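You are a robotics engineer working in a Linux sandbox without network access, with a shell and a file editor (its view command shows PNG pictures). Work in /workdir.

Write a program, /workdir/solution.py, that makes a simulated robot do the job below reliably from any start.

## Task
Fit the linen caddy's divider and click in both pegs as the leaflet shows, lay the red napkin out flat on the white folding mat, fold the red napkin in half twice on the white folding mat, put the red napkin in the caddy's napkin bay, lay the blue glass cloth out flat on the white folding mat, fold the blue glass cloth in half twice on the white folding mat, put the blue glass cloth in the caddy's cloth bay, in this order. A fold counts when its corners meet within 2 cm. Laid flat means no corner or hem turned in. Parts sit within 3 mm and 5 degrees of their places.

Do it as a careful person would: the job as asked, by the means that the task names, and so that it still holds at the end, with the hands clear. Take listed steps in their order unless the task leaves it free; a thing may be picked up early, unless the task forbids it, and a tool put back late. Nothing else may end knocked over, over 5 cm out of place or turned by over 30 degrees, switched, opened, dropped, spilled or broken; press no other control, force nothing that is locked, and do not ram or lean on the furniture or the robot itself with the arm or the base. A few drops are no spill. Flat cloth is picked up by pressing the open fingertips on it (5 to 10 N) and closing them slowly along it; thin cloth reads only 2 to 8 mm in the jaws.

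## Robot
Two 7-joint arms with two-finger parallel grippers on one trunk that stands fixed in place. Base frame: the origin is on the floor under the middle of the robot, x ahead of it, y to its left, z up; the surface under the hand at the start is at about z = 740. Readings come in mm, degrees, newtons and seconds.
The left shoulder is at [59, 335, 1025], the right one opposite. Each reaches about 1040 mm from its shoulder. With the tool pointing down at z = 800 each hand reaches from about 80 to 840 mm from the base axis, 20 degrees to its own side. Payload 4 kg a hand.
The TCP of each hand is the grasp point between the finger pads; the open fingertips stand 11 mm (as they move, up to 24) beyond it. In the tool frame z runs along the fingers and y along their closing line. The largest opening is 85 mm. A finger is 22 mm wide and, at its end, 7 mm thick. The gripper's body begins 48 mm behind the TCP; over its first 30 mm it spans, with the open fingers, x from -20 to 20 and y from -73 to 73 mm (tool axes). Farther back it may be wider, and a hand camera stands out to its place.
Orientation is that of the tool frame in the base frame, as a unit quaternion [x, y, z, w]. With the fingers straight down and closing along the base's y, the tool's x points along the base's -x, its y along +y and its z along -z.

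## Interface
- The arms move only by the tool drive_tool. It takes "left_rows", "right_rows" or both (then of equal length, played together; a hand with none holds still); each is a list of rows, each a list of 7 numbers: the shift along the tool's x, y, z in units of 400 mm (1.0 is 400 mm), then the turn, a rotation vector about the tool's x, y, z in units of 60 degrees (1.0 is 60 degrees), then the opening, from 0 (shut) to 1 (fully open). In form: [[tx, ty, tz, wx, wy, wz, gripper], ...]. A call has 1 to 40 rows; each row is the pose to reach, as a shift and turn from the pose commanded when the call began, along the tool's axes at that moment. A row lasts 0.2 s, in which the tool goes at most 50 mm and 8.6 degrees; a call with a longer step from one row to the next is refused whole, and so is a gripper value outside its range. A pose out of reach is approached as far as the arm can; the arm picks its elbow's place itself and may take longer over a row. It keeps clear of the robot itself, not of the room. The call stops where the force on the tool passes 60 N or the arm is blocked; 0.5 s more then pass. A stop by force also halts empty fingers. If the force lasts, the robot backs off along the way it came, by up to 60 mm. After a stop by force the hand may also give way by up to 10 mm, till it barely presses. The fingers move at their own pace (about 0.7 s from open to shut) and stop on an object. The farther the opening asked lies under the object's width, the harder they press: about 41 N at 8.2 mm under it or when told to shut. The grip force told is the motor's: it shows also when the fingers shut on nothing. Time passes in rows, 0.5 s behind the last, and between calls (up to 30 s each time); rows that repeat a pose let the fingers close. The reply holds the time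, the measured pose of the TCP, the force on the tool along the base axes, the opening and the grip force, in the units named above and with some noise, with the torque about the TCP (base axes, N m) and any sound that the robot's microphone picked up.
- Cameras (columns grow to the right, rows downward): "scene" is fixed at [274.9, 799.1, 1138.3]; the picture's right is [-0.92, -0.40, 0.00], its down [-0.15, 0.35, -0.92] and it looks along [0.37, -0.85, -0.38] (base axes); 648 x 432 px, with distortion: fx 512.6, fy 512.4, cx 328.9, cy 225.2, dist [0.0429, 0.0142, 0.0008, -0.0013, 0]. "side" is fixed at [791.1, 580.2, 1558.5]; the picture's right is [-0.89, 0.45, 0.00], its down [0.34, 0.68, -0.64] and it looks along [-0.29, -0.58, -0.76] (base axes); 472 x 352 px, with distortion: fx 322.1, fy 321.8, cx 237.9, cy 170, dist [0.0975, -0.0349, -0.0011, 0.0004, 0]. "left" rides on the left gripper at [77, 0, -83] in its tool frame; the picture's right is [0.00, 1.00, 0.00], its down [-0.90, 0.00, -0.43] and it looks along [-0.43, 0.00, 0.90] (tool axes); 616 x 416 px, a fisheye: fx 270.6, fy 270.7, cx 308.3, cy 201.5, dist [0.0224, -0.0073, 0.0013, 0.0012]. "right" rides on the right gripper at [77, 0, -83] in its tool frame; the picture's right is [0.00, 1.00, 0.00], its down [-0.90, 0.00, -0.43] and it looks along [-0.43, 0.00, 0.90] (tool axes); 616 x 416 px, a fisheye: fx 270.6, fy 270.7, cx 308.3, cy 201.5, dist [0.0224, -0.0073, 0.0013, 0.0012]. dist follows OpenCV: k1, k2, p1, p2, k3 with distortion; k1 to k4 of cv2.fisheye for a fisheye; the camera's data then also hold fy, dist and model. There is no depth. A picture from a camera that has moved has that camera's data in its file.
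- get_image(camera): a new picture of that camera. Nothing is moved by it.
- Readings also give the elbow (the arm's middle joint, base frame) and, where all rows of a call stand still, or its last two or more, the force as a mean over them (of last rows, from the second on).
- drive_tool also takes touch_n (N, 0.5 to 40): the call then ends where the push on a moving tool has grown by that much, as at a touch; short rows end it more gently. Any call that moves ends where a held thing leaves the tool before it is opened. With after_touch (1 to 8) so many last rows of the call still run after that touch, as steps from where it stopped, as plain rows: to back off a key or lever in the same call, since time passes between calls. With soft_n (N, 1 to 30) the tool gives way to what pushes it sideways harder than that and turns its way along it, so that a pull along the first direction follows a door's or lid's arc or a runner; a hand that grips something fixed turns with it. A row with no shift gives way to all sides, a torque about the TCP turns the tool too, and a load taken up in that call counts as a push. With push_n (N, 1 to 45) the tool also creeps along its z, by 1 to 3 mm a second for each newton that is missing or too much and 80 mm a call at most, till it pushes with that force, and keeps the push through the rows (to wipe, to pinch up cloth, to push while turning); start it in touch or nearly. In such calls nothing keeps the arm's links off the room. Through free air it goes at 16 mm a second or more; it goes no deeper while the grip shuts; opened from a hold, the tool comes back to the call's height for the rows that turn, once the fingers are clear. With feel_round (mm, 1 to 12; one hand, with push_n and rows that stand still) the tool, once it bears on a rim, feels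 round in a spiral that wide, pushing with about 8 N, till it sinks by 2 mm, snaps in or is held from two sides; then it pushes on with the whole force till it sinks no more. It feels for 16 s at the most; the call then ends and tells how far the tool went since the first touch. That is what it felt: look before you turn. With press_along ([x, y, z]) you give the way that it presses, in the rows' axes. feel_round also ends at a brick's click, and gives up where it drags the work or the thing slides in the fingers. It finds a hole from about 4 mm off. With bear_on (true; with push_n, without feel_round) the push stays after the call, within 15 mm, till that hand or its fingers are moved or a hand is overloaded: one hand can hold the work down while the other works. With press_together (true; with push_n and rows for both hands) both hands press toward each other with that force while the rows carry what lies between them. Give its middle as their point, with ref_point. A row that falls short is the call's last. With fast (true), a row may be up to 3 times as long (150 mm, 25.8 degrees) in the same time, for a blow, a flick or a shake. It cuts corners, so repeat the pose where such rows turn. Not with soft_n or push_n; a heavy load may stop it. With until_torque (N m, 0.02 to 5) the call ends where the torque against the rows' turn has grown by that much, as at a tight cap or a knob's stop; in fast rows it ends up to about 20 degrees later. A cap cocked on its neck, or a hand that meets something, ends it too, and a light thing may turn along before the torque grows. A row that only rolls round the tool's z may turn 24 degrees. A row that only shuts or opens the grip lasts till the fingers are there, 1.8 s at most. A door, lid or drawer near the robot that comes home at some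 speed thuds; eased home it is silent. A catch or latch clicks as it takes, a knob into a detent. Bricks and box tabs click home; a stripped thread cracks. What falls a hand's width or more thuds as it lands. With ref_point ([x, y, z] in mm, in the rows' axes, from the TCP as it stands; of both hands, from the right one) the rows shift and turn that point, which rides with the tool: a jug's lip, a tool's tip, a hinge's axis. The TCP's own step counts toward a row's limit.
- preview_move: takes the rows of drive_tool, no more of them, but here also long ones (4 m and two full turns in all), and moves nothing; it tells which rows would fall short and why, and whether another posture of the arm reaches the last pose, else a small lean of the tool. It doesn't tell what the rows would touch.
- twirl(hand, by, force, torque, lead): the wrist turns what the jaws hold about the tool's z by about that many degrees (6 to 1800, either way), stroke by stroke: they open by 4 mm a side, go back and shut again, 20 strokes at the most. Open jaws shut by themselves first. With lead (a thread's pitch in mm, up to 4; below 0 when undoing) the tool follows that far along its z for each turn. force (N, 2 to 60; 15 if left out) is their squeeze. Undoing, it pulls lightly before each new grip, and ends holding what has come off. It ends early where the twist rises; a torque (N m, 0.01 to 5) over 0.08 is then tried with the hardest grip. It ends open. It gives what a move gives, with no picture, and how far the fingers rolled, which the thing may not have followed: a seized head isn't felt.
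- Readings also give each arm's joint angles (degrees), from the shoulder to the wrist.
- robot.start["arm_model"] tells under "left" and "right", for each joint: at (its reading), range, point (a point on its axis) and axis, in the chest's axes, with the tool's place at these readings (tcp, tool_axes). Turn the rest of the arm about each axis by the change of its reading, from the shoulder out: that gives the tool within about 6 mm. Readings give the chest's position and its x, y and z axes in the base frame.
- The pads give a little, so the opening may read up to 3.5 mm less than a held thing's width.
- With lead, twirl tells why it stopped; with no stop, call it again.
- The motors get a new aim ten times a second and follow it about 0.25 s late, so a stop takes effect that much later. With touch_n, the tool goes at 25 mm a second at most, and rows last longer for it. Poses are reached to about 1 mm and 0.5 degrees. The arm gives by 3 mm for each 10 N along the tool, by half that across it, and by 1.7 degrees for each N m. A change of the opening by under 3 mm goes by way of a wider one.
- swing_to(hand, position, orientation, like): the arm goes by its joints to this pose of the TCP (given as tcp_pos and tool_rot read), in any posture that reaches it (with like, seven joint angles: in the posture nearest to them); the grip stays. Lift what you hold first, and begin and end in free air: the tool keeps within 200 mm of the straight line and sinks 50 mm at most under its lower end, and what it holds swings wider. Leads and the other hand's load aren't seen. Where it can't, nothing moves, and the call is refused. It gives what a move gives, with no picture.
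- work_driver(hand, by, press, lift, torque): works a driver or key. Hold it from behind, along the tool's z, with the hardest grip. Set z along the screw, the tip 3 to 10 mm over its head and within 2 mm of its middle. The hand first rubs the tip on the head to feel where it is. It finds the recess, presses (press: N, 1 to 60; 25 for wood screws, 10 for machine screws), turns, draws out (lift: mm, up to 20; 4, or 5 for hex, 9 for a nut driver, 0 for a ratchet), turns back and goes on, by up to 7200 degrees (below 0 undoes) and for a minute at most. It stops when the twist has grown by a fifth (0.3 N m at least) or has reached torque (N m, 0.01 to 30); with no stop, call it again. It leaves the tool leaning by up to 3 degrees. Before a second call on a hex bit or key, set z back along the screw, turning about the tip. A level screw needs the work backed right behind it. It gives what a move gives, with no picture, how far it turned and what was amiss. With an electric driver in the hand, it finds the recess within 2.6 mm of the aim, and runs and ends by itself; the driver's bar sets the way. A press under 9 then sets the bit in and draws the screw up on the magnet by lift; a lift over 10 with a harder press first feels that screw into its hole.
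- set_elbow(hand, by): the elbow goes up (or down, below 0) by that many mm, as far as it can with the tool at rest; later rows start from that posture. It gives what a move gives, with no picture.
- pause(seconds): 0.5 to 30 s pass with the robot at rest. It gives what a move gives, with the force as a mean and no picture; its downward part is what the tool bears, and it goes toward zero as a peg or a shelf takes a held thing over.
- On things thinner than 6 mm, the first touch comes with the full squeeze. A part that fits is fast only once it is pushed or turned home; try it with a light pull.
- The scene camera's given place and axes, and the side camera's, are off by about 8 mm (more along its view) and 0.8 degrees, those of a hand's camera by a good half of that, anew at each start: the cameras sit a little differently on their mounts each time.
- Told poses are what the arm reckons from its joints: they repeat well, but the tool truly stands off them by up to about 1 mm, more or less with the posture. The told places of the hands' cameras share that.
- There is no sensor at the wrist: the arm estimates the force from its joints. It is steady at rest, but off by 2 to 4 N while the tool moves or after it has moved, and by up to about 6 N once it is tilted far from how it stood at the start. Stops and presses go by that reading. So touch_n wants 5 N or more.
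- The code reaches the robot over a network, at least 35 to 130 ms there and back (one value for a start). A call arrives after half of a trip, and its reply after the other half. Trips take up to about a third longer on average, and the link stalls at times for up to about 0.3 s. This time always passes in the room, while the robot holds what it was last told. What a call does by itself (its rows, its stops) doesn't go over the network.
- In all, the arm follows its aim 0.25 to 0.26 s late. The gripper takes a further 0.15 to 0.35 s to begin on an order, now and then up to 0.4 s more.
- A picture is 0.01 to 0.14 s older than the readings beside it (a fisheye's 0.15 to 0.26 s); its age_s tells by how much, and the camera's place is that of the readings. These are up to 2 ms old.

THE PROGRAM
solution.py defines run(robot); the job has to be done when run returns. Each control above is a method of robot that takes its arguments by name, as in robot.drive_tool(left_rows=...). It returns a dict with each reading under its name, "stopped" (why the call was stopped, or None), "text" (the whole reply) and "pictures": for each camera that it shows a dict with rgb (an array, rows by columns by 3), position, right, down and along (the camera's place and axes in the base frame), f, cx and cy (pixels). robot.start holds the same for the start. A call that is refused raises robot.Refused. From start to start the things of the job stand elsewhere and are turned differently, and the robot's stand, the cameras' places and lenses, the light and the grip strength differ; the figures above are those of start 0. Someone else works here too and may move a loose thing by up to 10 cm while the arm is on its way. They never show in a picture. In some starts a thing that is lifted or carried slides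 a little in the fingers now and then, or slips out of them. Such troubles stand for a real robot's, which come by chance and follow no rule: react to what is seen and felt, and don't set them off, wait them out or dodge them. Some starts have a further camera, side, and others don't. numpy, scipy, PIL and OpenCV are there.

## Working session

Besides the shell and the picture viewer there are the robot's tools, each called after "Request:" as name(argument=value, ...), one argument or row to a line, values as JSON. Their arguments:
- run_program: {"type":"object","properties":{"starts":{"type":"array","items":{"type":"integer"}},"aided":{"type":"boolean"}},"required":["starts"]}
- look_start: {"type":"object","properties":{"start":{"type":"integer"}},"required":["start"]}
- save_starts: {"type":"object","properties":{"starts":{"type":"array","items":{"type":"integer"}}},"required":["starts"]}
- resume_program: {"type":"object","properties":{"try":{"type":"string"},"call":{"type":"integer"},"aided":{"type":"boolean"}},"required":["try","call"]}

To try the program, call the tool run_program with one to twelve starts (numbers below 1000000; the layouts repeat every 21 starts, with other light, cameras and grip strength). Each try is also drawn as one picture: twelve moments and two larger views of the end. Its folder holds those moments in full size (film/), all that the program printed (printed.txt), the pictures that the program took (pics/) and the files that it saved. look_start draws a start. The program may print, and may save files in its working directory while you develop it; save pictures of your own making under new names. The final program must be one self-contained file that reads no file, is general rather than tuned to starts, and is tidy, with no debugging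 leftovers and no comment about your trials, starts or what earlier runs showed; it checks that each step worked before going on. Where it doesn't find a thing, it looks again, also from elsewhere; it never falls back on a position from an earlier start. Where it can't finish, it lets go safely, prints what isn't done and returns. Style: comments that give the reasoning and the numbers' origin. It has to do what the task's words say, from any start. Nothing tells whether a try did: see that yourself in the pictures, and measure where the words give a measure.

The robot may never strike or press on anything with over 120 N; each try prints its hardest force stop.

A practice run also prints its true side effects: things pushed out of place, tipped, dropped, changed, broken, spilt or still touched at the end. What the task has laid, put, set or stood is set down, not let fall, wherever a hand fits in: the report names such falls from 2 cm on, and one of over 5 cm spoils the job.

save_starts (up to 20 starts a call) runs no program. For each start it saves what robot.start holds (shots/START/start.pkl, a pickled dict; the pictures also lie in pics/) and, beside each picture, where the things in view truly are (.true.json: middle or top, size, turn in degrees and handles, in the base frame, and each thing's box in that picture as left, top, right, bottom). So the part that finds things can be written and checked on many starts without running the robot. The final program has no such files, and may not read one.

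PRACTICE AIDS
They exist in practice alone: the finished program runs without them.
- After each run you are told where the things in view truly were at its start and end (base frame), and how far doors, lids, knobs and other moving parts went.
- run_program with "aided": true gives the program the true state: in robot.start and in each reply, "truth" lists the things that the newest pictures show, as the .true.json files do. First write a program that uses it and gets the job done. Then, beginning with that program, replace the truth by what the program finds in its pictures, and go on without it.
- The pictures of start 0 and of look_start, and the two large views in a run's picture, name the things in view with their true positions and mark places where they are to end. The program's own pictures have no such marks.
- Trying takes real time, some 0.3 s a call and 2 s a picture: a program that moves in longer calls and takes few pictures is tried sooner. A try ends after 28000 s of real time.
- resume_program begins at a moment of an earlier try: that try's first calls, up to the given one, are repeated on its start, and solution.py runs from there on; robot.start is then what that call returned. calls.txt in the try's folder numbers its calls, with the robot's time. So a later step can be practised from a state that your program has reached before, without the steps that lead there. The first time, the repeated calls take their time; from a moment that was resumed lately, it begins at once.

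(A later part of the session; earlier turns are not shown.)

```bash
cd /workdir; cat src/50_bench.py src/75_hands.py src/78_touch.py
```

```text
# ---------------------------------------------------------------- the workplace

class Bench:
    """The robot, its cameras and what is known of the table."""

    def __init__(self, robot):
        self.bot = Robot(robot)
        self.eyes = Eyes(self.bot)
        self.mat = None  # the middle of its top
        self.mat_axes = None
        self.caddy = None
        self.pegged = []  # the colours of the pegs that are in
        self.holder = []  # as obstacles
        self.overview = []

    def survey(self):
        """Look over the table from three sides with each hand: it shows the things and calibrates the cameras."""
        bot, eyes = self.bot, self.eyes
        posts = {'left': np.array([480.0, 200, 1010]), 'right': np.array([480.0, -230, 1010])}
        for hand in HANDS:
            # The arms may start wound up; a swing brings each into the elbow-up posture.
            if not bot.swing(hand, posts[hand], tool(0, 15)):
                bot.travel({hand: (posts[hand], tool(0, 15), None)})
        bot.go({h: [(None, None, 0)] for h in HANDS}, rest=3)
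        bot.empty = {h: bot.opening(h) for h in HANDS}
        print('empty', bot.empty)  #DEV
        for yaw, lean in ((80, 40), (-80, 40), (0, 15)):
            bot.go({h: [(posts[h], tool(yaw, lean), bot.FULL)] for h in HANDS}, rest=2)
            for hand in HANDS:
                eyes.album[hand].append(eyes.noted(hand, bot.picture(hand)))
        for hand in HANDS:
            eyes.learn_mount(hand, posts[hand])
        taken = eyes.album['left'][-3:] + eyes.album['right'][-3:]
        mat = find_mat([eyes.corrected(cam) for cam in taken[1:4] + taken[5:]])
        if mat is None:
            raise Setback('the mat is not to be seen')
        self.mat, self.mat_axes = mat[:3], turn(UP, mat[3])
        for hand in HANDS:
            eyes.learn_tint(hand, self.mat)
        self.overview = [eyes.corrected(cam) for cam in taken]
        self.caddy = find_caddy(self.overview, self.mat + [0, 200, 0], 450)
        if self.caddy is None:
            self.search_caddy()

    def alone(self, hand):
        """Park the other hand."""
        other = HANDS[hand == 'left']
        if np.linalg.norm(self.bot.place(other) - self.bot.parked(other)[0]) > 20:
            self.bot.travel({other: self.bot.parked(other)})

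    def search_caddy(self):
        self.alone('left')
        for along, aside in ((0, 380), (200, 380), (-120, 380), (0, 200)):
            target = self.mat + [along, aside, 0]
            self.caddy = find_caddy([self.eyes.view('left', target, 330)], target, 350, self.pegged)
            if self.caddy:
                return
        raise Setback("the caddy's sockets are not to be seen")

    def measure_caddy(self):
        """Look straight down on the sockets. Returns the picture."""
        for _ in range(2):
            target = (self.caddy.socket('red') + self.caddy.socket('blue')) / 2
            cam = self.eyes.view('left', target, 220, yaws=bearing(self.caddy.x) + np.array([90, -90]), learn=True)
            found = find_caddy([cam], target, 250, self.pegged)
            if found:
                self.caddy = found
                return cam
            self.search_caddy()
        raise Setback("the caddy's sockets are not to be seen")

    def obstacles(self):
        return self.caddy.obstacles() + self.holder

    def on_mat(self, x, y, z=MAT_TOP):
        return at(self.mat + self.mat_axes @ [x, y, 0], z)

    def floor(self, point):
        """The height of what a thing at this place lies on."""
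        if np.all(np.abs(self.caddy.local(point)[:2]) < [194, 97]):
            return CADDY_FLOOR
        return MAT_TOP if np.all(np.abs((point - self.mat) @ self.mat_axes)[:2] < MAT_HALF) else TABLE


# ---------------------------------------------------------------- handling cloth

# A point of a hand's course. `tips` are places for the fingertips' lowest point, all with the same
# tool axes. The fingers close along `way`. `pitch` puts the wrist ahead along the way and `roll` to
# the left of it; each degree that reach takes from the pitch costs `firm`.
Station = collections.namedtuple('Station', 'tips way pitch firm opening roll care', defaults=(0, 0, 0))
# A pinch: the outer finger lands `outside` an edge and the inner one `width` mm farther `inward`.
# Of that width the outer finger covers `sweep`. It is lower by `drop`, which lets it scrape the mat.
# A leaning fingertip scrapes with one corner only, so each square degree of lean costs `care`.
Grip = collections.namedtuple('Grip', 'edge inward width outside sweep drop care')

WIPE = 38.0
LEANS = np.arange(-44, 45, 4.0)


def edge_grip(bench, edge, inward, width, outside=6, drop=2.2):
    """A pinch on the cloth's edge. The wider it is, the better it holds and the more it kinks the cloth.

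    The inner finger holds the cloth still and the outer one sweeps, but only as far as the mat's
    edge if it lands beside the mat: it would catch on that step."""
    steps = np.arange(0, width + 1, 2.0)
    ends = edge + (steps[:, None, None] - outside) * inward + np.outer([-11, 11], np.cross(UP, inward))
    inside = (MAT_HALF - np.abs((ends - bench.mat) @ bench.mat_axes)[..., :2]).min(2).max(1)
    catches = inside[0] < 2 and inside.max() > -2
    return Grip(edge, inward, width, outside, steps[np.argmax(inside > -4)] if catches else width, drop,
                np.interp(width, (44, 52), (0.15, 0.03)))


def anchor(grip):
    """Where the fingers meet."""
    return grip.edge + (grip.sweep - grip.outside) * grip.inward


def pinch_station(bench, grip):
    outer, inner = (grip.edge + (along - grip.outside) * grip.inward for along in (0, grip.width))
    drop = grip.drop + bench.floor(inner) - bench.floor(outer)
    return Station([at((outer + inner) / 2, bench.floor(outer))], grip.inward, -np.degrees(drop / grip.width), 4, grip.width, 0, grip.care)


def release_station(tips, way, pitch=15, wipe=WIPE):
    """Pinched cloth stands upright in the jaws; pitched ahead, it falls forward when they open."""
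    return Station([tips, tips + wipe * way], way, pitch, 0.6, 16)


def hand_options(bench, hand, course, facing, liked):
    """For each lean about the closing line that the hand may grip with: its cost and the poses along a course.

    `liked` is the lean of a grip that is already made."""
    arm, every = bench.bot.arm[hand], np.arange(len(LEANS))
    gripping = LEANS if liked is None else np.full(len(LEANS), liked)
    total, chosen, wound = (0.4 * np.abs(gripping) + course[0].care * gripping ** 2) * (liked is None), [], None
    for tips, way, pitch, firm, opening, roll, _ in course:
        # Only in free air may the hand roll otherwise than wished.
        changes, rolls = grid(np.arange(-60, 61, 5) if firm < 1 else [0],
                              roll + np.arange(-45, 46, 15) if firm < 0.3 else [roll]).T
        axes = turn(np.cross(UP, way), pitch + changes) @ tool(bearing(way) + 90 * facing, LEANS[:, None] - facing * rolls)
        offsets = -TIP * axes[..., 2] + (np.abs(axes[..., 2, :2]) @ [11, opening / 2 + 4])[..., None] * UP
        cost = firm * np.abs(changes) + 0.12 * np.abs(rolls - roll)
        for point in tips:
            cost = cost + np.interp(arm.slack(point + offsets, axes), (-300, 6, 60), (900, 1, 0))
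            if point[2] < CADDY_FLOOR + 70:
                cost = cost + 8 * np.maximum(4 - clearance(point + offsets, axes, opening, bench.obstacles()), 0)
        # A change of lean twists the cloth in the jaws, and the last joint can't pass from one of its ends to the other.
        twist = np.abs(LEANS - gripping[:, None])[..., None]
        cost = cost + (1e3 * twist if firm >= 1 else firm * (0.2 * twist + 0.012 * twist ** 2))
        last_joint = arm.wrist(tips[0] + offsets, axes)[3]
        cost = cost + np.interp(np.abs(last_joint), (110, 135, 160), (0, 2, 15))
        if wound is not None:
            cost = cost + np.maximum(np.abs(last_joint - wound[:, None, None]) - 100, 0)
        if not chosen and liked is not None:
            cost = cost + 1e3 * (every[:, None] != every)[..., None]
        best = np.unravel_index(cost.reshape(len(LEANS), -1).argmin(1), last_joint.shape)
        total, wound = total + cost[(every, *best)], last_joint[best]
        chosen.append([(tips[0] + offset, rot, None) for offset, rot in zip(offsets[best], axes[best])])
    return list(zip(total, zip(*chosen)))


def plan(bench, courses, facings=None, leans=None):
    """The cheapest poses along one or two hands' courses that keep the arms apart, and their cost.

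    A facing is 1 for the camera left of the way and -1 for right."""
    options = [sorted((option for facing in ((1, -1) if facings is None else facings[hand])
                       for option in hand_options(bench, hand, course, facing, leans[hand] if leans else None)),
                      key=lambda option: option[0])[:20] for hand, course in courses.items()]
    for choice in sorted(itertools.product(*options), key=lambda choice: sum(cost for cost, _ in choice)):
        poses = {hand: list(option[1]) for hand, option in zip(courses, choice)}
        if len(poses) == 1 or all(bench.bot.gap(*pair) > 28 for pair in zip(poses['left'], poses['right'])):
            return sum(cost for cost, _ in choice), poses
    return np.inf, None


def lean_of(axes):
    return np.degrees(np.arcsin(axes[2, 0]))


def facing_of(axes, way):
    return 1 if np.cross(way, axes[:, 0])[2] > 0 else -1


def facing_away(grips):
    """Facings that keep two hands' cameras on their outer sides."""
    middle = np.mean([anchor(grip) for grip in grips.values()], 0)
    return {h: (1 if np.cross(grip.inward, anchor(grip) - middle)[2] > 0 else -1,) for h, grip in grips.items()}


def hover(bench, grips, poses):
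    """Go above the first poses of the courses, and tell whether the robot finds all of them in reach."""
    bot = bench.bot
    for hand in set(HANDS) - set(grips):
        bench.alone(HANDS[hand == 'left'])
    # Hands that work side by side turn into their poses farther apart.
    middle = np.mean([poses[h][0][0] for h in grips], 0)
    aside = {h: unit(poses[h][0][0] - middle) * max(110 - length(poses[h][0][0] - middle), 0) for h in grips}
    bot.travel({h: (poses[h][0][0] + aside[h] + 60 * UP, poses[h][0][1], grip.width) for h, grip in grips.items()})
    bot.go({h: [(poses[h][0][0] + 35 * UP, None, None)] for h in grips}, step=30, rest=1)
    bot.raise_elbows(grips)
    joints(bench, 'hover')  #DEV
    return bot.reaches(poses)


def first_in_reach(bench, options):
    """Hover for the cheapest of (cost, grips, poses, ...) that the robot can carry out, and return it."""
    for option in sorted(options, key=lambda option: option[0])[:4]:
        if option[0] < 150 and hover(bench, *option[1:3]):
            return option
    raise Setback('the arms would not reach')


def pinch(bench, grips, poses, tries=3):
    """Press the open fingertips down and close them slowly, then lift a little to see that they hold."""
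    bot = bench.bot
    for attempt in range(tries):
        # A miss has pushed the edge in, so the next try is wider on that side.
        widths = {h: min(grip.width + P['wider'] * attempt, bot.FULL) for h, grip in grips.items()}
        sweeps = {h: (2 * grip.sweep / grip.width - 1) * grip.inward for h, grip in grips.items()}
        bot.go({h: [(poses[h][0][0] + 0.4 * (widths[h] - grip.width) * sweeps[h] + rise * UP, poses[h][0][1], widths[h])
                    for rise in (22, 22, 22, 4)[0 if attempt else 2:]] for h, grip in grips.items()}, step=30, rest=1)
        first = dict(widths)  #DEV
        for _ in range(3):
            # A row that only shuts would last till the fingers are there, hence the 0.3 mm to and fro.
            widths = {h: bot.opening(h) for h in grips}
            shares = np.r_[0, 0, np.linspace(0, 1, 3 + int(max(widths.values()) / 5)), 1]
            if not bot.drive({h: [(bot.place(h) + 0.42 * widths[h] * share * sweeps[h] + 0.3 * (k % 2) * grip.inward,
                                   bot.axes(h), widths[h] * (1 - share)) for k, share in enumerate(shares)]
                              for h, grip in grips.items()}, push_n=P['press'])['stopped']:
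                break
        # The first 4 mm only take the push off, which lets the jaws finish closing.
        bot.drive({h: [(bot.place(h) + rise * UP + (rise - 4) / 2 * sweeps[h], bot.axes(h), 0) for rise in (4, 5, 12, 19, 19)] for h in grips})
        print('  pinched', [(h[0], 'W%d' % first[h], 'lean%d' % lean_of(bot.axes(h)), bot.opening(h)) for h in grips], in_jaws(bench, grips))  #DEV
        # Jaws that stay over 14 mm apart have caught on something hard.
        grips = {h: grip for h, grip in grips.items() if not bot.holding(h, 1.15) or bot.opening(h) > 14}
        if not grips:
            return
    raise Setback('the fingers missed the cloth')


def room_ahead(bench, place, axes, opening, way, wanted):
    """How much of a wanted way a hand can go before it comes within 3 mm of the caddy or the holder."""
    steps = np.arange(0, wanted + 1, 2.0)
    blocked = clearance(place + steps[:, None] * way, axes, opening, bench.obstacles()) < 3
    return steps[max(blocked.argmax() - 1, 0)] if blocked.any() else wanted


def release(bench, ways, wipe=WIPE):
    """Open while moving on, so that the rear finger stays behind the cloth and then strokes it down."""
    bot = bench.bot
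    starts = {h: bot.place(h) for h in ways}
    room = {h: room_ahead(bench, starts[h], bot.axes(h), 16, way, wipe) for h, way in ways.items()}
    bot.drive({h: [(starts[h] + min(ahead, room[h]) * way, bot.axes(h), 16) for ahead in (0, 1, 3, 5, 6, 6)] for h, way in ways.items()})
    bot.go({h: [(starts[h] + room[h] * way + rise * UP, None, None) for rise in (0, 30)] for h, way in ways.items()}, step=12)


def lay_hem(bench, ways):
    """Let go of a hem that stands in the jaws, and turn it down.

    The rear finger follows the hem's own arc: a level stroke would drag the cloth along."""
    bot = bench.bot
    starts = {h: bot.place(h) for h in ways}
    room = {h: room_ahead(bench, starts[h] - 3 * UP, bot.axes(h), 14, way, 24) for h, way in ways.items()}
    arc = (0, 0), (1, 0), (3, 0), (5, 0), (5, 0), (5, 7), (5, 14), (12, 13), (18, 9), (22, 3), (24, -2), (24, -3), (24, -3), (24, 8), (24, 35)
    print('  room', room)  #DEV
    bot.drive({h: [(starts[h] + min(ahead, room[h]) * way + rise * UP, bot.axes(h), 14) for ahead, rise in arc] for h, way in ways.items()})


def smoothing_station(bench, pin, outward, pitch):
    return Station([at(pin + along * outward, bench.floor(pin) + 1.5) for along in (4, 35)], outward, -pitch, 4, 70, 0, 0.03)


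def smooth(bench, pins, pitch=1.2):
    """Hold the cloth down with one finger and sweep the other one outward over it, by opening the jaws.

    That turns down what stands up, opens what is turned in on top and draws out ridges, all without
    shifting the cloth. `pins` lists (where the holding finger goes, the way outward); two hands
    work at a time where they can."""
    bot, pins = bench.bot, list(pins)

    def pose(hand, opening, rise):
        station, axes = stations[hand], poses[hand][0][1]
        across = axes[:, 1] * np.sign(axes[:, 1] @ station.way)
        return (station.tips[0] + (opening / 2 - 4) * across - finger_reach(opening) * axes[:, 2]
                + (11 * abs(axes[2, 0]) + rise) * UP, axes)

    while pins:
        options = []
        for shares in [{h: 0} for h in HANDS] + [dict(zip(HANDS, pair)) for k in range(1, len(pins)) for pair in ((0, k), (k, 0))]:
            if len(shares) == 1 or (pins[shares['left']][0] - pins[shares['right']][0])[1] > 120:
                stations = {h: smoothing_station(bench, *pins[k], pitch) for h, k in shares.items()}
                cost, poses = plan(bench, {h: [station] for h, station in stations.items()})
                options.append((cost - 12 * len(shares), shares, stations, poses))
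        cost, shares, stations, poses = min(options, key=lambda option: option[0])
        pins = [pin for k, pin in enumerate(pins) if k not in shares.values()]
        if cost > 60:
            print('  smooth skipped', round(cost))  #DEV
            continue
        bot.travel({h: (*pose(h, 8, 30), 8) if h in shares else bot.parked(h) for h in HANDS}, level=830)
        bot.go({h: [(*pose(h, 8, 4), 8)] for h in shares}, step=25, rest=1)
        # The fingers begin a row later than the arm, so they are told a row earlier.
        openings = np.r_[8, 8, 8, np.linspace(8, 70, 13), 70, 70]
        bot.drive({h: [(*pose(h, before, 4 - 0.3 * (k % 2)), opening) for k, (before, opening) in enumerate(zip(openings, openings[1:]))]
                   for h in shares}, push_n=P['ironF'])
        print('  smoothed', round(cost), [(h[0], 'lean%d' % lean_of(bot.axes(h)), 'z%.1f' % (bot.place(h) - pose(h, 70, 0)[0])[2], bot.opening(h), bot.force(h).round().tolist()) for h in shares], bot.state['stopped'] or '')  #DEV
        bot.go({h: [(bot.place(h) + 30 * UP, None, None)] for h in shares}, step=25)


def drag(bench, hand):
    """Let the cloth hang from one hand and lay it out toward the right, so that a corner trails on the mat."""
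    bot = bench.bot
    start, end = bench.on_mat(10, 135), bench.on_mat(P['drag_x'], -215)
    way = unit(end - start)
    # The longest hang is the diagonal, 420 mm.
    course = [Station([start + (end - start) * share + rise * UP], way, 10, 0.1)
              for share, rise in ((0, 420), (0.05, 330), (0.45, 150), (0.86, 45))]
    poses = plan(bench, {hand: course + [release_station(end + 6 * UP, way, 25)]}, leans={hand: 0})[1][hand]
    bot.travel({hand: poses[0]}, rest=2, level=1020)
    bot.raise_elbows([hand])
    bot.go({hand: poses[1:]}, step=35)
    head = bot.tips(hand)
    release(bench, {hand: way})
    return head, way


def put_down(bench):
    """After a setback: lay down whatever cloth is still held, and lift the hands clear."""
    bot = bench.bot
    high = [h for h in HANDS if bot.holding(h) and bot.tips(h)[2] > CADDY_RIM + 30]
    try:
        if len(high) == 2:
            # The plain way for two hands: ahead and down as far as they get, without turning.
            shift = bench.on_mat(110, -20, MAT_TOP + 25) - (bot.tips('left') + bot.tips('right')) / 2
            bot.drive({h: bot.between(bot.pose(h), (bot.place(h) + shift, bot.axes(h), 0), 16) for h in HANDS})
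            high = [h for h in HANDS if bot.tips(h)[2] > CADDY_RIM + 30][-1:]
        free = [h for h in HANDS if h not in high]
        bot.go({h: [(None, None, max(bot.asked[h], 25))] for h in free}, rest=3)
        bot.travel({h: bot.parked(h) for h in free})
        for hand in high:
            drag(bench, hand)
    except Setback as trouble:
        print('  put_down:', trouble)  #DEV
        for hand in HANDS:
            if bot.holding(hand):
                place, axes, _ = bot.pose(hand)
                level = CADDY_RIM + 60 if clearance(at(place, MAT_TOP + 45), axes, 30, bench.obstacles()) < 5 else MAT_TOP + 45
                bot.drive({hand: bot.between(bot.pose(hand), (at(place, level), axes, 0), 14)})
            bot.drive({hand: [(bot.place(hand) + rise * UP, bot.axes(hand), 40) for rise in (0, 0, 0, 30, 60)]})


# ---------------------------------------------------------------- fingertip work

LAYER = 1.2  # by so much each layer of cloth lifts a fingertip that presses with 6 N
FACE = grid(np.arange(-11, 12, 2), np.arange(-7, 8, 2), TIP)  # the end of the shut fingers, in the tool frame


def share_out(bench, regions, way):
    """Who works on each region (a list of points) with shut fingertips, and with which tool axes.

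    Returns turns, each {hand: (index of the region, axes)}. Two hands work at once where they can."""
    def best(shares):
        cost, poses = min((plan(bench, {h: [Station(regions[k], closing, 0, 0.6, 6, 0, 0.01)] for h, k in shares.items()})
                           for closing in (way, np.cross(UP, way))), key=lambda option: option[0])
        return cost, poses and {h: (k, poses[h][0][1]) for h, k in shares.items()}

    singles = [min((best({h: k}) for h in HANDS), key=lambda option: option[0]) for k in range(len(regions))]
    options = [(sum(cost for cost, _ in singles) + 25, [turn for _, turn in singles])]
    for order in itertools.permutations(range(2)) if len(regions) == 2 else ():
        if (regions[order[0]][0] - regions[order[1]][0])[1] > -60:
            cost, together = best(dict(zip(HANDS, order)))
            options.append((cost, [together]))
    return min(options, key=lambda option: option[0])[1]


def touching(point, axes, inwards=()):
    """The TCP's place at which the shut fingertips stand on a point, or reach just up to it along some ways."""
    face = FACE @ axes.T
    low = face[face[:, 2] < face[:, 2].min() + LAYER / 2]
    reach = sum(inward * ((low - low.mean(0)) @ inward).max() for inward in inwards)
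    return point - at(low.mean(0) + reach, face[:, 2].min())


def approach(bench, poses):
    """Bring shut fingertips 25 mm over where they will touch; a hand without work is parked."""
    bot = bench.bot
    above = {h: (place + 25 * UP, axes, 0) for h, (place, axes) in poses.items()}
    if all(length(bot.place(h) - above[h][0]) < 110 and np.abs(bot.axes(h) - above[h][1]).max() < 0.1 for h in above):
        bot.go({h: [(at(bot.place(h), above[h][0][2]), None, 0), above[h]] for h in above}, step=30)
    else:
        bot.travel({h: above.get(h) or bot.parked(h) for h in HANDS}, level=850, rest=1)


def lift_off(bench, hands):
    """The first millimetres go slowly: they take off the push, and with it the arm's sideways strain."""
    bot = bench.bot
    bot.drive({h: [(bot.place(h) + rise * UP, bot.axes(h), 0) for rise in (2, 4, 12, 28)] for h in hands})


def nudge(bench, shifts, way):
    """Press a fingertip on the cloth at each point and slide it by its shift.

    The pads grip cloth better than the mat does, and the mat better than cloth, so only the top layer follows."""
    bot = bench.bot
    for turn in share_out(bench, [[point, point + shift] for point, shift in shifts], way):
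        poses = {h: (touching(shifts[k][0], axes), axes) for h, (k, axes) in turn.items()}
        approach(bench, poses)
        count = 2 + int(max(length(shifts[k][1]) for k, _ in turn.values()) / 4)
        before = own_or_none(bench)  #DEV
        bot.drive({h: [(poses[h][0] + 7 * UP + share * shifts[k][1], axes, 0) for share in np.r_[[0] * 5, np.linspace(0, 1, count), 1]]
                   for h, (k, axes) in turn.items()}, push_n=P['nudgeF'])
        lift_off(bench, turn)
        moved(bench, before, [shifts[k][1] for k, _ in turn.values()])  #DEV


def feel(bench, regions, way, searches):
    """Run a search in each region and return their results.

    A search is a generator: it yields the arguments of touching() and is sent the height felt there."""
    bot, results = bench.bot, [None] * len(searches)
    for turn in share_out(bench, regions, way):
        asked = {h: next(searches[k]) for h, (k, _) in turn.items()}
        while asked:
            poses = {h: (touching(point, turn[h][1], inwards), turn[h][1]) for h, (point, inwards) in asked.items()}
            approach(bench, poses)
            bot.drive({h: [(place + rise * UP, axes, 0) for rise in [14] + [8] * 7] for h, (place, axes) in poses.items()}, push_n=6)
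            heights = {h: bot.place(h)[2] - poses[h][0][2] for h in poses}
            felt(bench, asked, heights)  #DEV
            for hand, height in heights.items():
                try:
                    asked[hand] = searches[turn[hand][0]].send(height)
                except StopIteration as end:
                    results[turn[hand][0]] = end.value
                    del asked[hand]
            if len(asked) < len(poses):
                lift_off(bench, poses)
    return results
```

```bash
cd /workdir; cat src/30_eyes.py src/40_find.py src/70_outline.py
```

```text
# ---------------------------------------------------------------- pictures

TABLE = 740.0  # height of the work surface, as the robot's description gives it


def camera_axes(cam):
    return np.array([cam['right'], cam['down'], cam['along']], float).T


def remounted(cam, error):
    """A picture's camera after a shift (mm) and a turn (degrees) in its own axes."""
    axes = camera_axes(cam)
    turned = axes @ Rotation.from_rotvec(np.radians(error[3:])).as_matrix()
    return dict(cam, position=cam['position'] + axes @ error[:3],
                right=turned[:, 0], down=turned[:, 1], along=turned[:, 2])


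def free_pixels(cam, place, axes, opening):
    """The pixels of a hand's picture that lie inside the lens circle and show no gripper."""
    rows, columns = np.indices(cam['rgb'].shape[:2])
    free = (np.hypot(columns - cam['cx'], rows - cam['cy']) < 1.08 * cam['f']).astype(np.uint8)
    # Cross-sections (half width, inner y, outer y, z) of a finger and of the body, 2 mm too large.
    gap, tip = opening / 2, 26 - 13 * (opening / Robot.FULL) ** 3
    pad = [(13, gap - 2, gap + 10, tip), (14, gap - 2, gap + 12, tip - 40)]
    links = [(19, gap - 4, gap + 24, tip - 40), (20, 0, 48 + gap / 2, -62)]
    body = [(39, 0, 48, -62), (42, 0, 76, -85)]
    for side in (1, -1):
        for part in (pad, links, body):
            ends = np.array([[(x, side * y, z) for x in (-half, half) for y in np.linspace(inner, outer, 5)]
                             for half, inner, outer, z in part])
            points = np.concatenate([ends[0] + (ends[1] - ends[0]) * s for s in np.linspace(0, 1, 5)])
            cv2.fillConvexPoly(free, cv2.convexHull(project(cam, points @ axes.T + place).astype(np.int32)), 0)
    return free


class TopView:
    """A picture redrawn as seen from straight above, true to scale on the level z."""

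    def __init__(self, cam, centre, half, z, scale=1.0):
        self.cam, self.scale, self.z = cam, scale, z
        self.origin = np.array(centre[:2], float) - half
        steps = np.arange(0, 2 * half, scale)
        self.grid = np.stack(np.meshgrid(self.origin[0] + steps, self.origin[1] + steps, [z], indexing='ij'), -1)[:, :, 0]
        pixels = project(cam, self.grid).astype(np.float32)
        self.rgb = cv2.remap(cam['rgb'], pixels, None, cv2.INTER_LINEAR)
        self.seen = cv2.remap(cam['free'], pixels, None, cv2.INTER_NEAREST) > 0

    def points(self, cells):
        """Base-frame points of cells given as OpenCV gives them (column, row)."""
        flat = self.origin + np.asarray(cells, float)[..., ::-1] * self.scale
        return np.concatenate([flat, np.full_like(flat[..., :1], self.z)], -1)

    def sample(self, values, points):
        cells = (np.asarray(points, float)[..., :2] - self.origin) / self.scale
        return ndimage.map_coordinates(values.astype(np.float32), np.moveaxis(cells, -1, 0), order=1, mode='nearest')


def mount_error(pictures, centre):
    """How a hand camera sits off its told place, from pictures of one scene out of several poses.

    The rays to a feature from two poses must meet."""
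    sift, found = cv2.SIFT_create(contrastThreshold=0.012), []
    for cam in pictures:
        view = TopView(cam, centre, 450, TABLE + 10, 1.2)
        marks, looks = sift.detectAndCompute(cv2.cvtColor(view.rgb, cv2.COLOR_RGB2GRAY),
                                             ndimage.binary_erosion(view.seen, iterations=8).astype(np.uint8))
        if len(marks) > 1:
            found.append((cam, view.points([mark.pt for mark in marks]), looks))
    pairs = []
    for (one, here, looks), (other, there, others) in itertools.combinations(found, 2):
        # Things on the table are under 60 mm high, so a true match is never far off in the top view.
        nearby = (np.linalg.norm(here[:, None] - there, axis=2) < 45).astype(np.uint8)
        matches = [m[0] for m in cv2.BFMatcher().knnMatch(looks, others, k=2, mask=nearby)
                   if len(m) == 2 and m[0].distance < min(0.75 * m[1].distance, 250)]
        if matches:
            pairs.append((one, project(one, here[[m.queryIdx for m in matches]]),
                          other, project(other, there[[m.trainIdx for m in matches]])))

    def misses(error):
        """By how many pixels each pair of rays fails to meet."""
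        out = [np.zeros(0)]
        for one, here, other, there in pairs:
            one, other = remounted(one, error), remounted(other, error)
            a, b, base = rays(one, here), rays(other, there), unit(other['position'] - one['position'])
            out.append(one['f'] * np.cross(a, b) @ base / np.sqrt((np.cross(base, a) ** 2 + np.cross(base, b) ** 2).sum(1)))
        return np.concatenate(out)

    usual = np.array([4, 4, 7, 0.4, 0.4, 0.4])  # the description's figures for a hand camera
    error = np.zeros(6)
    for limit in (10, 4, 2, 1.2):
        good = np.abs(misses(error)) < limit
        error = optimize.least_squares(lambda e: np.r_[misses(e)[good] / 0.4, e / usual], error, loss='soft_l1').x
    return error


def shaded(cam, tint):
    """Add maps that run from 0 to 1 for the colours of the job; they are NaN where nothing is seen.

    They rest on colour ratios, which shadows leave alone. Against the mat's white, log(r/g) and
    log(b/g) are about (0.17, -0.25) for wood, (0.8, 0) for the red things and (-0.4, 0.4) for the
    blue ones; the divider is neutral and half as bright as the mat."""
    rgb = cv2.GaussianBlur(cam['rgb'].astype(np.float32), (0, 0), 0.7) / tint + 6
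    r, b = np.log(rgb[..., 0] / rgb[..., 1]), np.log(rgb[..., 2] / rgb[..., 1])
    light = rgb.max(2)
    neutral = np.clip(1.3 - np.hypot(r, b) / 0.2, 0, 1)
    sample = (cam['free'] > 0) & (neutral > 0.8) & (cam['rgb'].max(2) < 245)
    light /= max(np.percentile(light[sample], 80) if sample.any() else 0, np.median(light[cam['free'] > 0]))
    maps = {'red': (r + np.minimum(b, 0)) / 0.45, 'blue': np.minimum(2 * b, b - r) / 0.45, 'light': light / 2,
            'white': np.minimum(neutral, (light - 0.3) / 0.25),
            'grey': np.minimum(neutral, np.minimum((0.75 - light) / 0.2, (light - 0.1) / 0.1))}
    return dict(cam, **{name: np.where(cam['free'] > 0, np.clip(values, 0, 1), np.nan).astype(np.float32)
                        for name, values in maps.items()})


def shown(cam, name, points):
    """One of the maps of shaded() at points of the base frame."""
    return ndimage.map_coordinates(cam[name], np.moveaxis(project(cam, points)[..., ::-1], -1, 0), order=1, cval=np.nan)


class Eyes:
    """The hand cameras, corrected for how they sit on their mounts and for their colour casts."""

    def __init__(self, bot):
        self.bot = bot
        self.error = {h: np.zeros(6) for h in HANDS}
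        self.tint = {h: np.ones(3, np.float32) for h in HANDS}
        self.album = {h: [self.noted(h, bot.state['pictures'][h])] if h in bot.state['pictures'] else [] for h in HANDS}

    def noted(self, hand, cam):
        cam = {key: np.array(value) if isinstance(value, list) else value for key, value in cam.items()}
        return dict(cam, hand=hand, gripper=(self.bot.place(hand), self.bot.axes(hand), self.bot.opening(hand)))

    def masked(self, cam):
        return dict(cam, free=free_pixels(remounted(cam, self.error[cam['hand']]), *cam['gripper']))

    def corrected(self, cam):
        return shaded(remounted(self.masked(cam), self.error[cam['hand']]), self.tint[cam['hand']])

    def learn_mount(self, hand, centre):
        self.error[hand] = mount_error([self.masked(cam) for cam in self.album[hand]], centre)
        print('mount', hand, self.error[hand].round(2))  #DEV

    def learn_tint(self, hand, mat):
        """The mat is white, so its colour in the pictures is the camera's cast."""
        points = mat + grid(np.arange(-120, 121, 12), np.arange(-120, 121, 12), 0)
        colours = []
        for cam in map(self.corrected, self.album[hand]):
            columns, rows = project(cam, points[shown(cam, 'white', points) > 0.3]).astype(int).T
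            colours.append(cam['rgb'][rows, columns])
        colours = np.concatenate(colours)
        if len(colours) > 50:
            tint = np.median(colours / colours.mean(1, keepdims=True), 0)
            self.tint[hand] = tint.astype(np.float32)

    def look(self, hand, learn=None):
        """A new picture. With `learn` (the place looked at) it also serves to refine the mount."""
        cam = self.noted(hand, self.bot.picture(hand))
        if learn is not None and len(self.album[hand]) < 8:
            self.album[hand].append(cam)
            self.learn_mount(hand, learn)
        return self.corrected(cam)

    def view(self, hand, target, height, yaws=None, back=0.0, learn=False):
        """Go where the target can be seen, and look. Two rows of rest outlast the picture's age."""
        self.bot.travel({hand: self.bot.viewing(hand, target, height, yaws, back)}, rest=2)
        return self.look(hand, target if learn else None)


# ---------------------------------------------------------------- finding rigid things
# A pose is (x, y, z, yaw, pitch, roll). All sizes were measured on the things themselves.

MAT_TOP = TABLE + 2
MAT_HALF = np.array([172.0, 175.0])
CADDY_FLOOR, CADDY_RIM = TABLE + 4, TABLE + 40
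SOCKET_ALONG, SOCKET_ASIDE = 100.0, 110.7  # from the middle of the divider's slot
BAY_ALONG = 98.0
HOLDER_TOP = TABLE + 14
DIVIDER_OUTLINE = [(-94, -25), (94, -25), (94, 11), (30, 25), (-30, 25), (-94, 11)]
PEG_CIRCLES = np.array([(14, 11), (9, 11), (-6, 9), (-14, 4)], float)  # height and radius: cap, body, stem
PEG_LYING = 82.0  # on the rims of its cap and body a peg lies 8 degrees off level


def pose_axes(poses):
    return Rotation.from_euler('ZYX', np.asarray(poses)[..., 3:], degrees=True).as_matrix()


def slab(outline, thickness, spacing):
    """A flat shape in its x-z plane, as a function from eye points to its silhouette and outward ways."""
    corners = np.insert(np.array(outline, float), 1, 0, axis=1)
    edges = np.roll(corners, -1, 0) - corners
    counts = np.ceil(np.linalg.norm(edges, axis=1) / spacing).astype(int)
    points = np.concatenate([c + e * (np.arange(n)[:, None] + 0.5) / n for c, e, n in zip(corners, edges, counts)])
    along = np.repeat(unit(edges), counts, 0)
    normal = np.array([0.0, 1.0, 0.0])

    def silhouette(eyes):
        outward = unit(np.cross(along, eyes[:, None] - points)) * -np.sign(eyes[:, None, 1:2])
        return points + np.sign(outward[..., 1:2]) * normal * thickness / 2, outward
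    return silhouette


def peg_silhouette(eyes):
    """Like a slab's function: the peg's outermost point for each of 20 ways across the line of sight."""
    side = unit(np.cross(eyes, UP + 1e-6))[:, None]
    angles = (np.arange(20)[:, None] + 0.5) * np.pi / 10
    outward = np.cos(angles) * side + np.sin(angles) * np.cross(unit(eyes)[:, None], side)
    level = outward * [1, 1, 0]
    circle = PEG_CIRCLES[(np.stack([outward[..., 2], np.linalg.norm(level, axis=2)], -1) @ PEG_CIRCLES.T).argmax(2)]
    return circle[..., :1] * UP + circle[..., 1:] * unit(level), outward


MAT_SHAPE = slab(MAT_HALF * [(-1, -1), (1, -1), (1, 1), (-1, 1)], 0, 30)
DIVIDER_SHAPE = slab(DIVIDER_OUTLINE, 4, 12)


def contrast(shape, pictures, colour, poses, gap):
    """For each pose, how much more of a colour lies `gap` mm inside the silhouette than outside it."""
    poses = np.atleast_2d(poses)
    axes, steps = pose_axes(poses), []
    for cam in pictures:
        points, outward = shape(np.einsum('hij,hi->hj', axes, cam['position'] - poses[:, :3]))
        inner, outer = (shown(cam, colour, poses[:, None, :3] + (points + s * outward) @ axes.transpose(0, 2, 1))
                        for s in (-gap, gap))
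        steps.append(inner - outer)
    steps = np.concatenate(steps, 1)
    # A silhouette that is mostly hidden or out of view must not pass as a good one.
    return np.nansum(steps, 1) / np.maximum(np.isfinite(steps).sum(1), 0.7 * steps.shape[1] / len(pictures) ** 0.5)


def fitted(shape, pictures, colour, seeds, spread, keep=1):
    """The pose of best contrast and that contrast, by an ever narrower random search from the best seeds."""
    seeds, rng, fits = np.array(seeds, float), np.random.default_rng(0), []
    scores = np.concatenate([contrast(shape, pictures, colour, part, 6)
                             for part in np.array_split(seeds, len(seeds) // 4000 + 1)])
    for pose in seeds[np.argsort(-scores)[:keep]]:
        width = np.array(spread, float)
        for gap in np.geomspace(6, 1.5, 12):
            trials = pose + width * rng.standard_normal((160, 6))
            best = trials[np.argsort(-contrast(shape, pictures, colour, trials, gap))[:16]]
            pose, width = best.mean(0), 0.65 * best.std(0) + 0.35 * width
        fits.append((pose, contrast(shape, pictures, colour, pose, 2.5)[0]))
    return max(fits, key=lambda fit: fit[1])


def find_mat(pictures):
    seeds = grid(np.arange(300, 760, 10), np.arange(-350, 200, 10), MAT_TOP, np.arange(-24, 25, 6), 0, 90)
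    pose, score = fitted(MAT_SHAPE, pictures, 'white', seeds, (6, 6, 0, 3, 0, 0), keep=3)
    print('mat', pose.round(1), round(score, 2))  #DEV
    return pose if score > 0.3 else None


def spots(cam, colour, centre, half, z, radius, hollow):
    """Places where a round patch of a colour (`hollow`: one with a dark hole) shows on a level, best first."""
    places = TopView(cam, centre, half, z, 1.0).grid
    values, light = np.nan_to_num(shown(cam, colour, places)), np.nan_to_num(shown(cam, 'light', places))

    def ring(image, inner, outer):
        distance = np.hypot(*np.indices((51, 51)) - 25)
        weights = (np.clip(outer - distance + 0.5, 0, 1) - np.clip(inner - distance + 0.5, 0, 1) * (inner > 0)).astype(np.float32)
        return cv2.filter2D(image, -1, weights / weights.sum())
    if hollow:
        score = ring(values, radius + 2, radius + 5) ** 2 * (1 - ring(light, 0, radius) / (ring(light, radius, radius + 4) + 0.01))
    else:
        score = ring(values, 0, radius) - ring(values, radius + 8, radius + 14)
    found = []
    for row, column in np.argwhere((score == ndimage.maximum_filter(score, 21)) & (score > 0.2))[:200]:
        weights = np.clip(score - 0.8 * score[row, column], 0, None)[max(row - 5, 0):row + 6, max(column - 5, 0):column + 6]
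        near = places[max(row - 5, 0):row + 6, max(column - 5, 0):column + 6]
        found.append((float(score[row, column]), np.tensordot(weights / weights.sum(), near, 2)))
    return sorted(found, key=lambda spot: -spot[0])[:12]


class Caddy:
    """The caddy's frame, from its red and blue socket. x runs from red to blue, y toward the sockets."""

    def __init__(self, red, blue):
        self.x = unit(at(blue - red, 0))
        self.y = np.cross(UP, self.x)
        self.middle = at((red + blue) / 2 - SOCKET_ASIDE * self.y, CADDY_FLOOR)

    def socket(self, colour):
        return at(self.middle + SOCKET_ASIDE * self.y + self.x * SOCKET_ALONG * (1 if colour == 'blue' else -1), CADDY_RIM)

    def bay(self, colour):
        """Napkins go beside the red socket and cloths beside the blue one, as the floor's lettering says."""
        return self.middle + self.x * BAY_ALONG * (1 if colour == 'blue' else -1)

    def local(self, points):
        return (np.asarray(points) - self.middle) @ np.array([self.x, self.y, UP]).T

    def obstacles(self):
        corners = [self.middle + 194.5 * a * self.x + 97.5 * b * self.y for a, b in ((-1, -1), (1, -1), (1, 1), (-1, 1))]
        return [(corners[k - 1], corners[k], 2, CADDY_RIM) for k in range(4)] + [
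            (self.middle - 94 * self.y, self.middle + 94 * self.y, 3, CADDY_FLOOR + 50)] + [
            (self.socket(colour), self.socket(colour), 15, CADDY_RIM + 20) for colour in ('red', 'blue')]


def find_caddy(pictures, centre, half, pegged=()):
    """The best red and blue pair at the sockets' spacing. Open sockets show a hole, pegged ones a cap."""
    pairs = []
    for cam in pictures:
        found = [spots(cam, colour, centre, half, *((CADDY_RIM + 12, 11, False) if colour in pegged else (CADDY_RIM, 4.5, True)))
                 for colour in ('red', 'blue')]
        for (one, red), (other, blue) in itertools.product(*found):
            miss = abs(np.linalg.norm((blue - red)[:2]) - 2 * SOCKET_ALONG)
            if miss < (12 if pegged else 6):
                pairs.append((min(one, other) - miss / 50, red, blue))
    if not pairs:
        return None
    score, red, blue = max(pairs, key=lambda pair: pair[0])
    print('sockets', round(score, 2), red.round(1), blue.round(1), len(pairs))  #DEV
    return Caddy(red, blue)


def find_divider(pictures, centre, half):
    """The divider standing on its holder, somewhere around a point."""
    steps = np.arange(-half, half + 1, 7)
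    seeds = grid(centre[0] + steps, centre[1] + steps, HOLDER_TOP + 25, np.arange(58, 123, 8), 0, 0)
    pose, score = fitted(DIVIDER_SHAPE, pictures, 'grey', seeds, (5, 5, 0, 4, 0, 0), keep=4)
    print('divider', pose.round(1), round(score, 2))  #DEV
    return pose if score > 0.3 else None


def fit_peg(pictures, colour, point, floor=MAT_TOP - 1):
    """A peg near a point: on its stem, on its cap or on its side. Standing wins a near tie."""
    rise = 3.0 if len(pictures) > 1 else 0.0
    fits = [fitted(peg_silhouette, pictures, colour, grid(point[0] + np.arange(-12, 13, 4), point[1] + np.arange(-12, 13, 4),
                                                          floor + height, yaws, pitch, 0), (3, 3, rise, swing, 0, 0), keep)
            for height, pitch, yaws, swing, keep in ((14, 0, 0, 0, 1), (14, 180, 0, 0, 1),
                                                     (9.7, PEG_LYING, np.arange(0, 360, 30), 15, 3))]
    print('  peg', colour, [(f[0][:5].round().tolist(), round(f[1], 2)) for f in fits])  #DEV
    return max(fits, key=lambda fit: fit[1] + 0.03 * (fit[0][4] == 0))


def find_peg(pictures, colour, centre, half, caddy):
    """The loose peg of a colour. Print, sockets and cloth don't keep a peg's silhouette from all sides."""
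    def crowded(place):
        around = place + np.array([radius * heading(a) for radius in (30, 40) for a in range(0, 360, 15)])
        return np.median([np.mean(shown(cam, colour, around) > 0.5) for cam in pictures
                          if shown(cam, colour, place[None])[0] > 0.5] or [1]) > 0.15

    places = []
    for _, place in sorted((spot for cam in pictures for spot in spots(cam, colour, centre, half, TABLE + 17, 9, False)),
                           key=lambda spot: -spot[0]):
        if all(np.linalg.norm((place - other)[:2]) > 22 for other in places + [caddy.socket(colour)]) and not crowded(place):
            places.append(place)
    fits = [fit_peg(pictures, colour, place) for place in places[:4]]
    pose, score = max(fits, key=lambda fit: fit[1], default=(None, 0))
    return pose if score > 0.45 else None


# ---------------------------------------------------------------- seeing cloth

CLOTH_SIDES = {'red': np.array([290.0, 290.0]), 'blue': np.array([263.0, 303.0])}  # measured lying flat

Vertex = collections.namedtuple('Vertex', 'index point inward angle')


class Outline:
    """A cloth's outline from above: points 2 mm apart, counter-clockwise."""

    def __init__(self, rim, whole):
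        self.whole = whole
        flat = rim[:, :2].astype(np.float32)
        if cv2.contourArea(flat, oriented=True) < 0:
            rim = rim[::-1]
        run = np.r_[0, np.cumsum(length(np.diff(rim, axis=0, append=rim[:1])))]
        self.rim = np.stack([np.interp(np.arange(0, run[-1], 2), run[:-1], values, period=run[-1]) for values in rim.T], -1)
        self.area = cv2.contourArea(flat)
        box = cv2.boxPoints(cv2.minAreaRect(flat))
        self.box = np.insert(box if cv2.contourArea(box, oriented=True) > 0 else box[::-1], 2, rim[0, 2], axis=1).astype(float)
        self.middle = self.box.mean(0)

    def vertices(self):
        """The convex bends of the outline, judged over 24 mm each way."""
        before, after = (np.roll(self.rim, shift, 0) - self.rim for shift in (12, -12))
        angles = np.where(np.cross(after, before)[:, 2] > 0, angle(before, after), 180)
        return [Vertex(k, self.rim[k], unit(unit(before[k]) + unit(after[k])), angles[k])
                for k in np.flatnonzero((angles == ndimage.minimum_filter1d(angles, 21, mode='wrap')) & (angles < 150))]

    def stretch(self, first, last):
        return np.roll(self.rim, -first, 0)[:(last - first) % len(self.rim) + 1]

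    def waviness(self, first, last):
        """How far the outline between two of its points strays from the straight line."""
        part = self.stretch(first, last)
        return length(np.cross(part - part[0], unit(part[-1] - part[0]))).max()

    def corners(self):
        """The four corners of a flat cloth, and how far short of each it ends.

        A corner is where its two hems would meet. Hems bow by 10 mm, so each is followed only near
        the corner, yet beyond the 25 mm that a pinched tip spoils."""
        def meeting(one, other):
            lines = []
            for part in (one, other):
                dx, dy, x, y = cv2.fitLine(part[:, :2].astype(np.float32), cv2.DIST_HUBER, 2, 0.01, 0.01).ravel()
                lines.append((dy, -dx, dx * y - dy * x))
            meet = np.cross(*lines)
            return at(meet / (meet[2] + 1e-9), self.box[0, 2])

        found = []
        for corner in self.box:
            rim = np.roll(self.rim, -int(length(self.rim - corner).argmin()), 0)
            point = meeting(rim[14:48], rim[-48:-14])
            found.append(point if length(point - corner) < 45 and angle(rim[40] - rim[14], rim[-40] - rim[-14]) < 115 else corner)
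        return np.array(found), np.array([length(self.rim - corner).min() for corner in found])

    def nearest(self, point):
        return int(length(self.rim - point).argmin())


def outline_in(cam, colour, centre, allowed, z=MAT_TOP + 2):
    """The largest patch of a colour where `allowed` holds, or None if it is too small for a cloth."""
    view = TopView(cam, centre, 330, z)
    patch = ((np.nan_to_num(shown(cam, colour, view.grid)) > 0.5) & allowed(view.grid)).astype(np.uint8)
    # The glass cloth's white stripes are 6 mm wide.
    patch = cv2.morphologyEx(patch, cv2.MORPH_CLOSE, cv2.getStructuringElement(cv2.MORPH_ELLIPSE, (13, 13)))
    patch = cv2.morphologyEx(patch, cv2.MORPH_OPEN, np.ones((3, 3)))
    rim = max(cv2.findContours(patch, cv2.RETR_EXTERNAL, cv2.CHAIN_APPROX_NONE)[0], key=cv2.contourArea, default=None)
    if rim is None or cv2.contourArea(rim) < 4000:
        return None
    columns, rows = rim[:, 0].T
    whole = ndimage.binary_erosion(view.seen, iterations=4)[rows, columns].all()
    return Outline(ndimage.gaussian_filter1d(view.points(rim[:, 0]), 1.5, axis=0, mode='wrap'), whole)


def see_cloth(bench, colour, around):
    """The cloth's outline from straight above. It is sought around a point first, then all over the table."""
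    bot = bench.bot

    def on_table(points):
        # The floor tiles, which are red too, show beyond the table's edge, 25 mm before the mat.
        x, y, _ = np.moveaxis((points - bench.mat) @ bench.mat_axes, -1, 0)
        for p in MASKS: x = np.where(length((points - p)[..., :2]) < 22, 999, x)  #DEV
        return (x > -MAT_HALF[0] - 22) & (x < 330) & (bench.caddy.local(points)[..., 1] < 95)

    for target in [around] + [bench.on_mat(x, y) for x, y in ((0, -350), (0, 0), (30, 290), (50, -620))]:
        for height in (420, 470, 500):
            hand = 'right' if target[1] < 130 else 'left'
            other = HANDS[hand == 'left']
            bot.travel({hand: bot.viewing(hand, target, height), other: bot.parked(other)}, rest=2)
            cam = bench.eyes.look(hand)
            outline = outline_in(cam, colour, target, on_table)
            sketch(bench, colour, cam, outline, target)  #DEV
            if outline is None:
                break
            if outline.whole and length((outline.middle - target)[:2]) < 130:
                return outline
            target = outline.middle
        else:
            return outline
    raise Setback('the %s cloth is not to be seen' % colour)
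```

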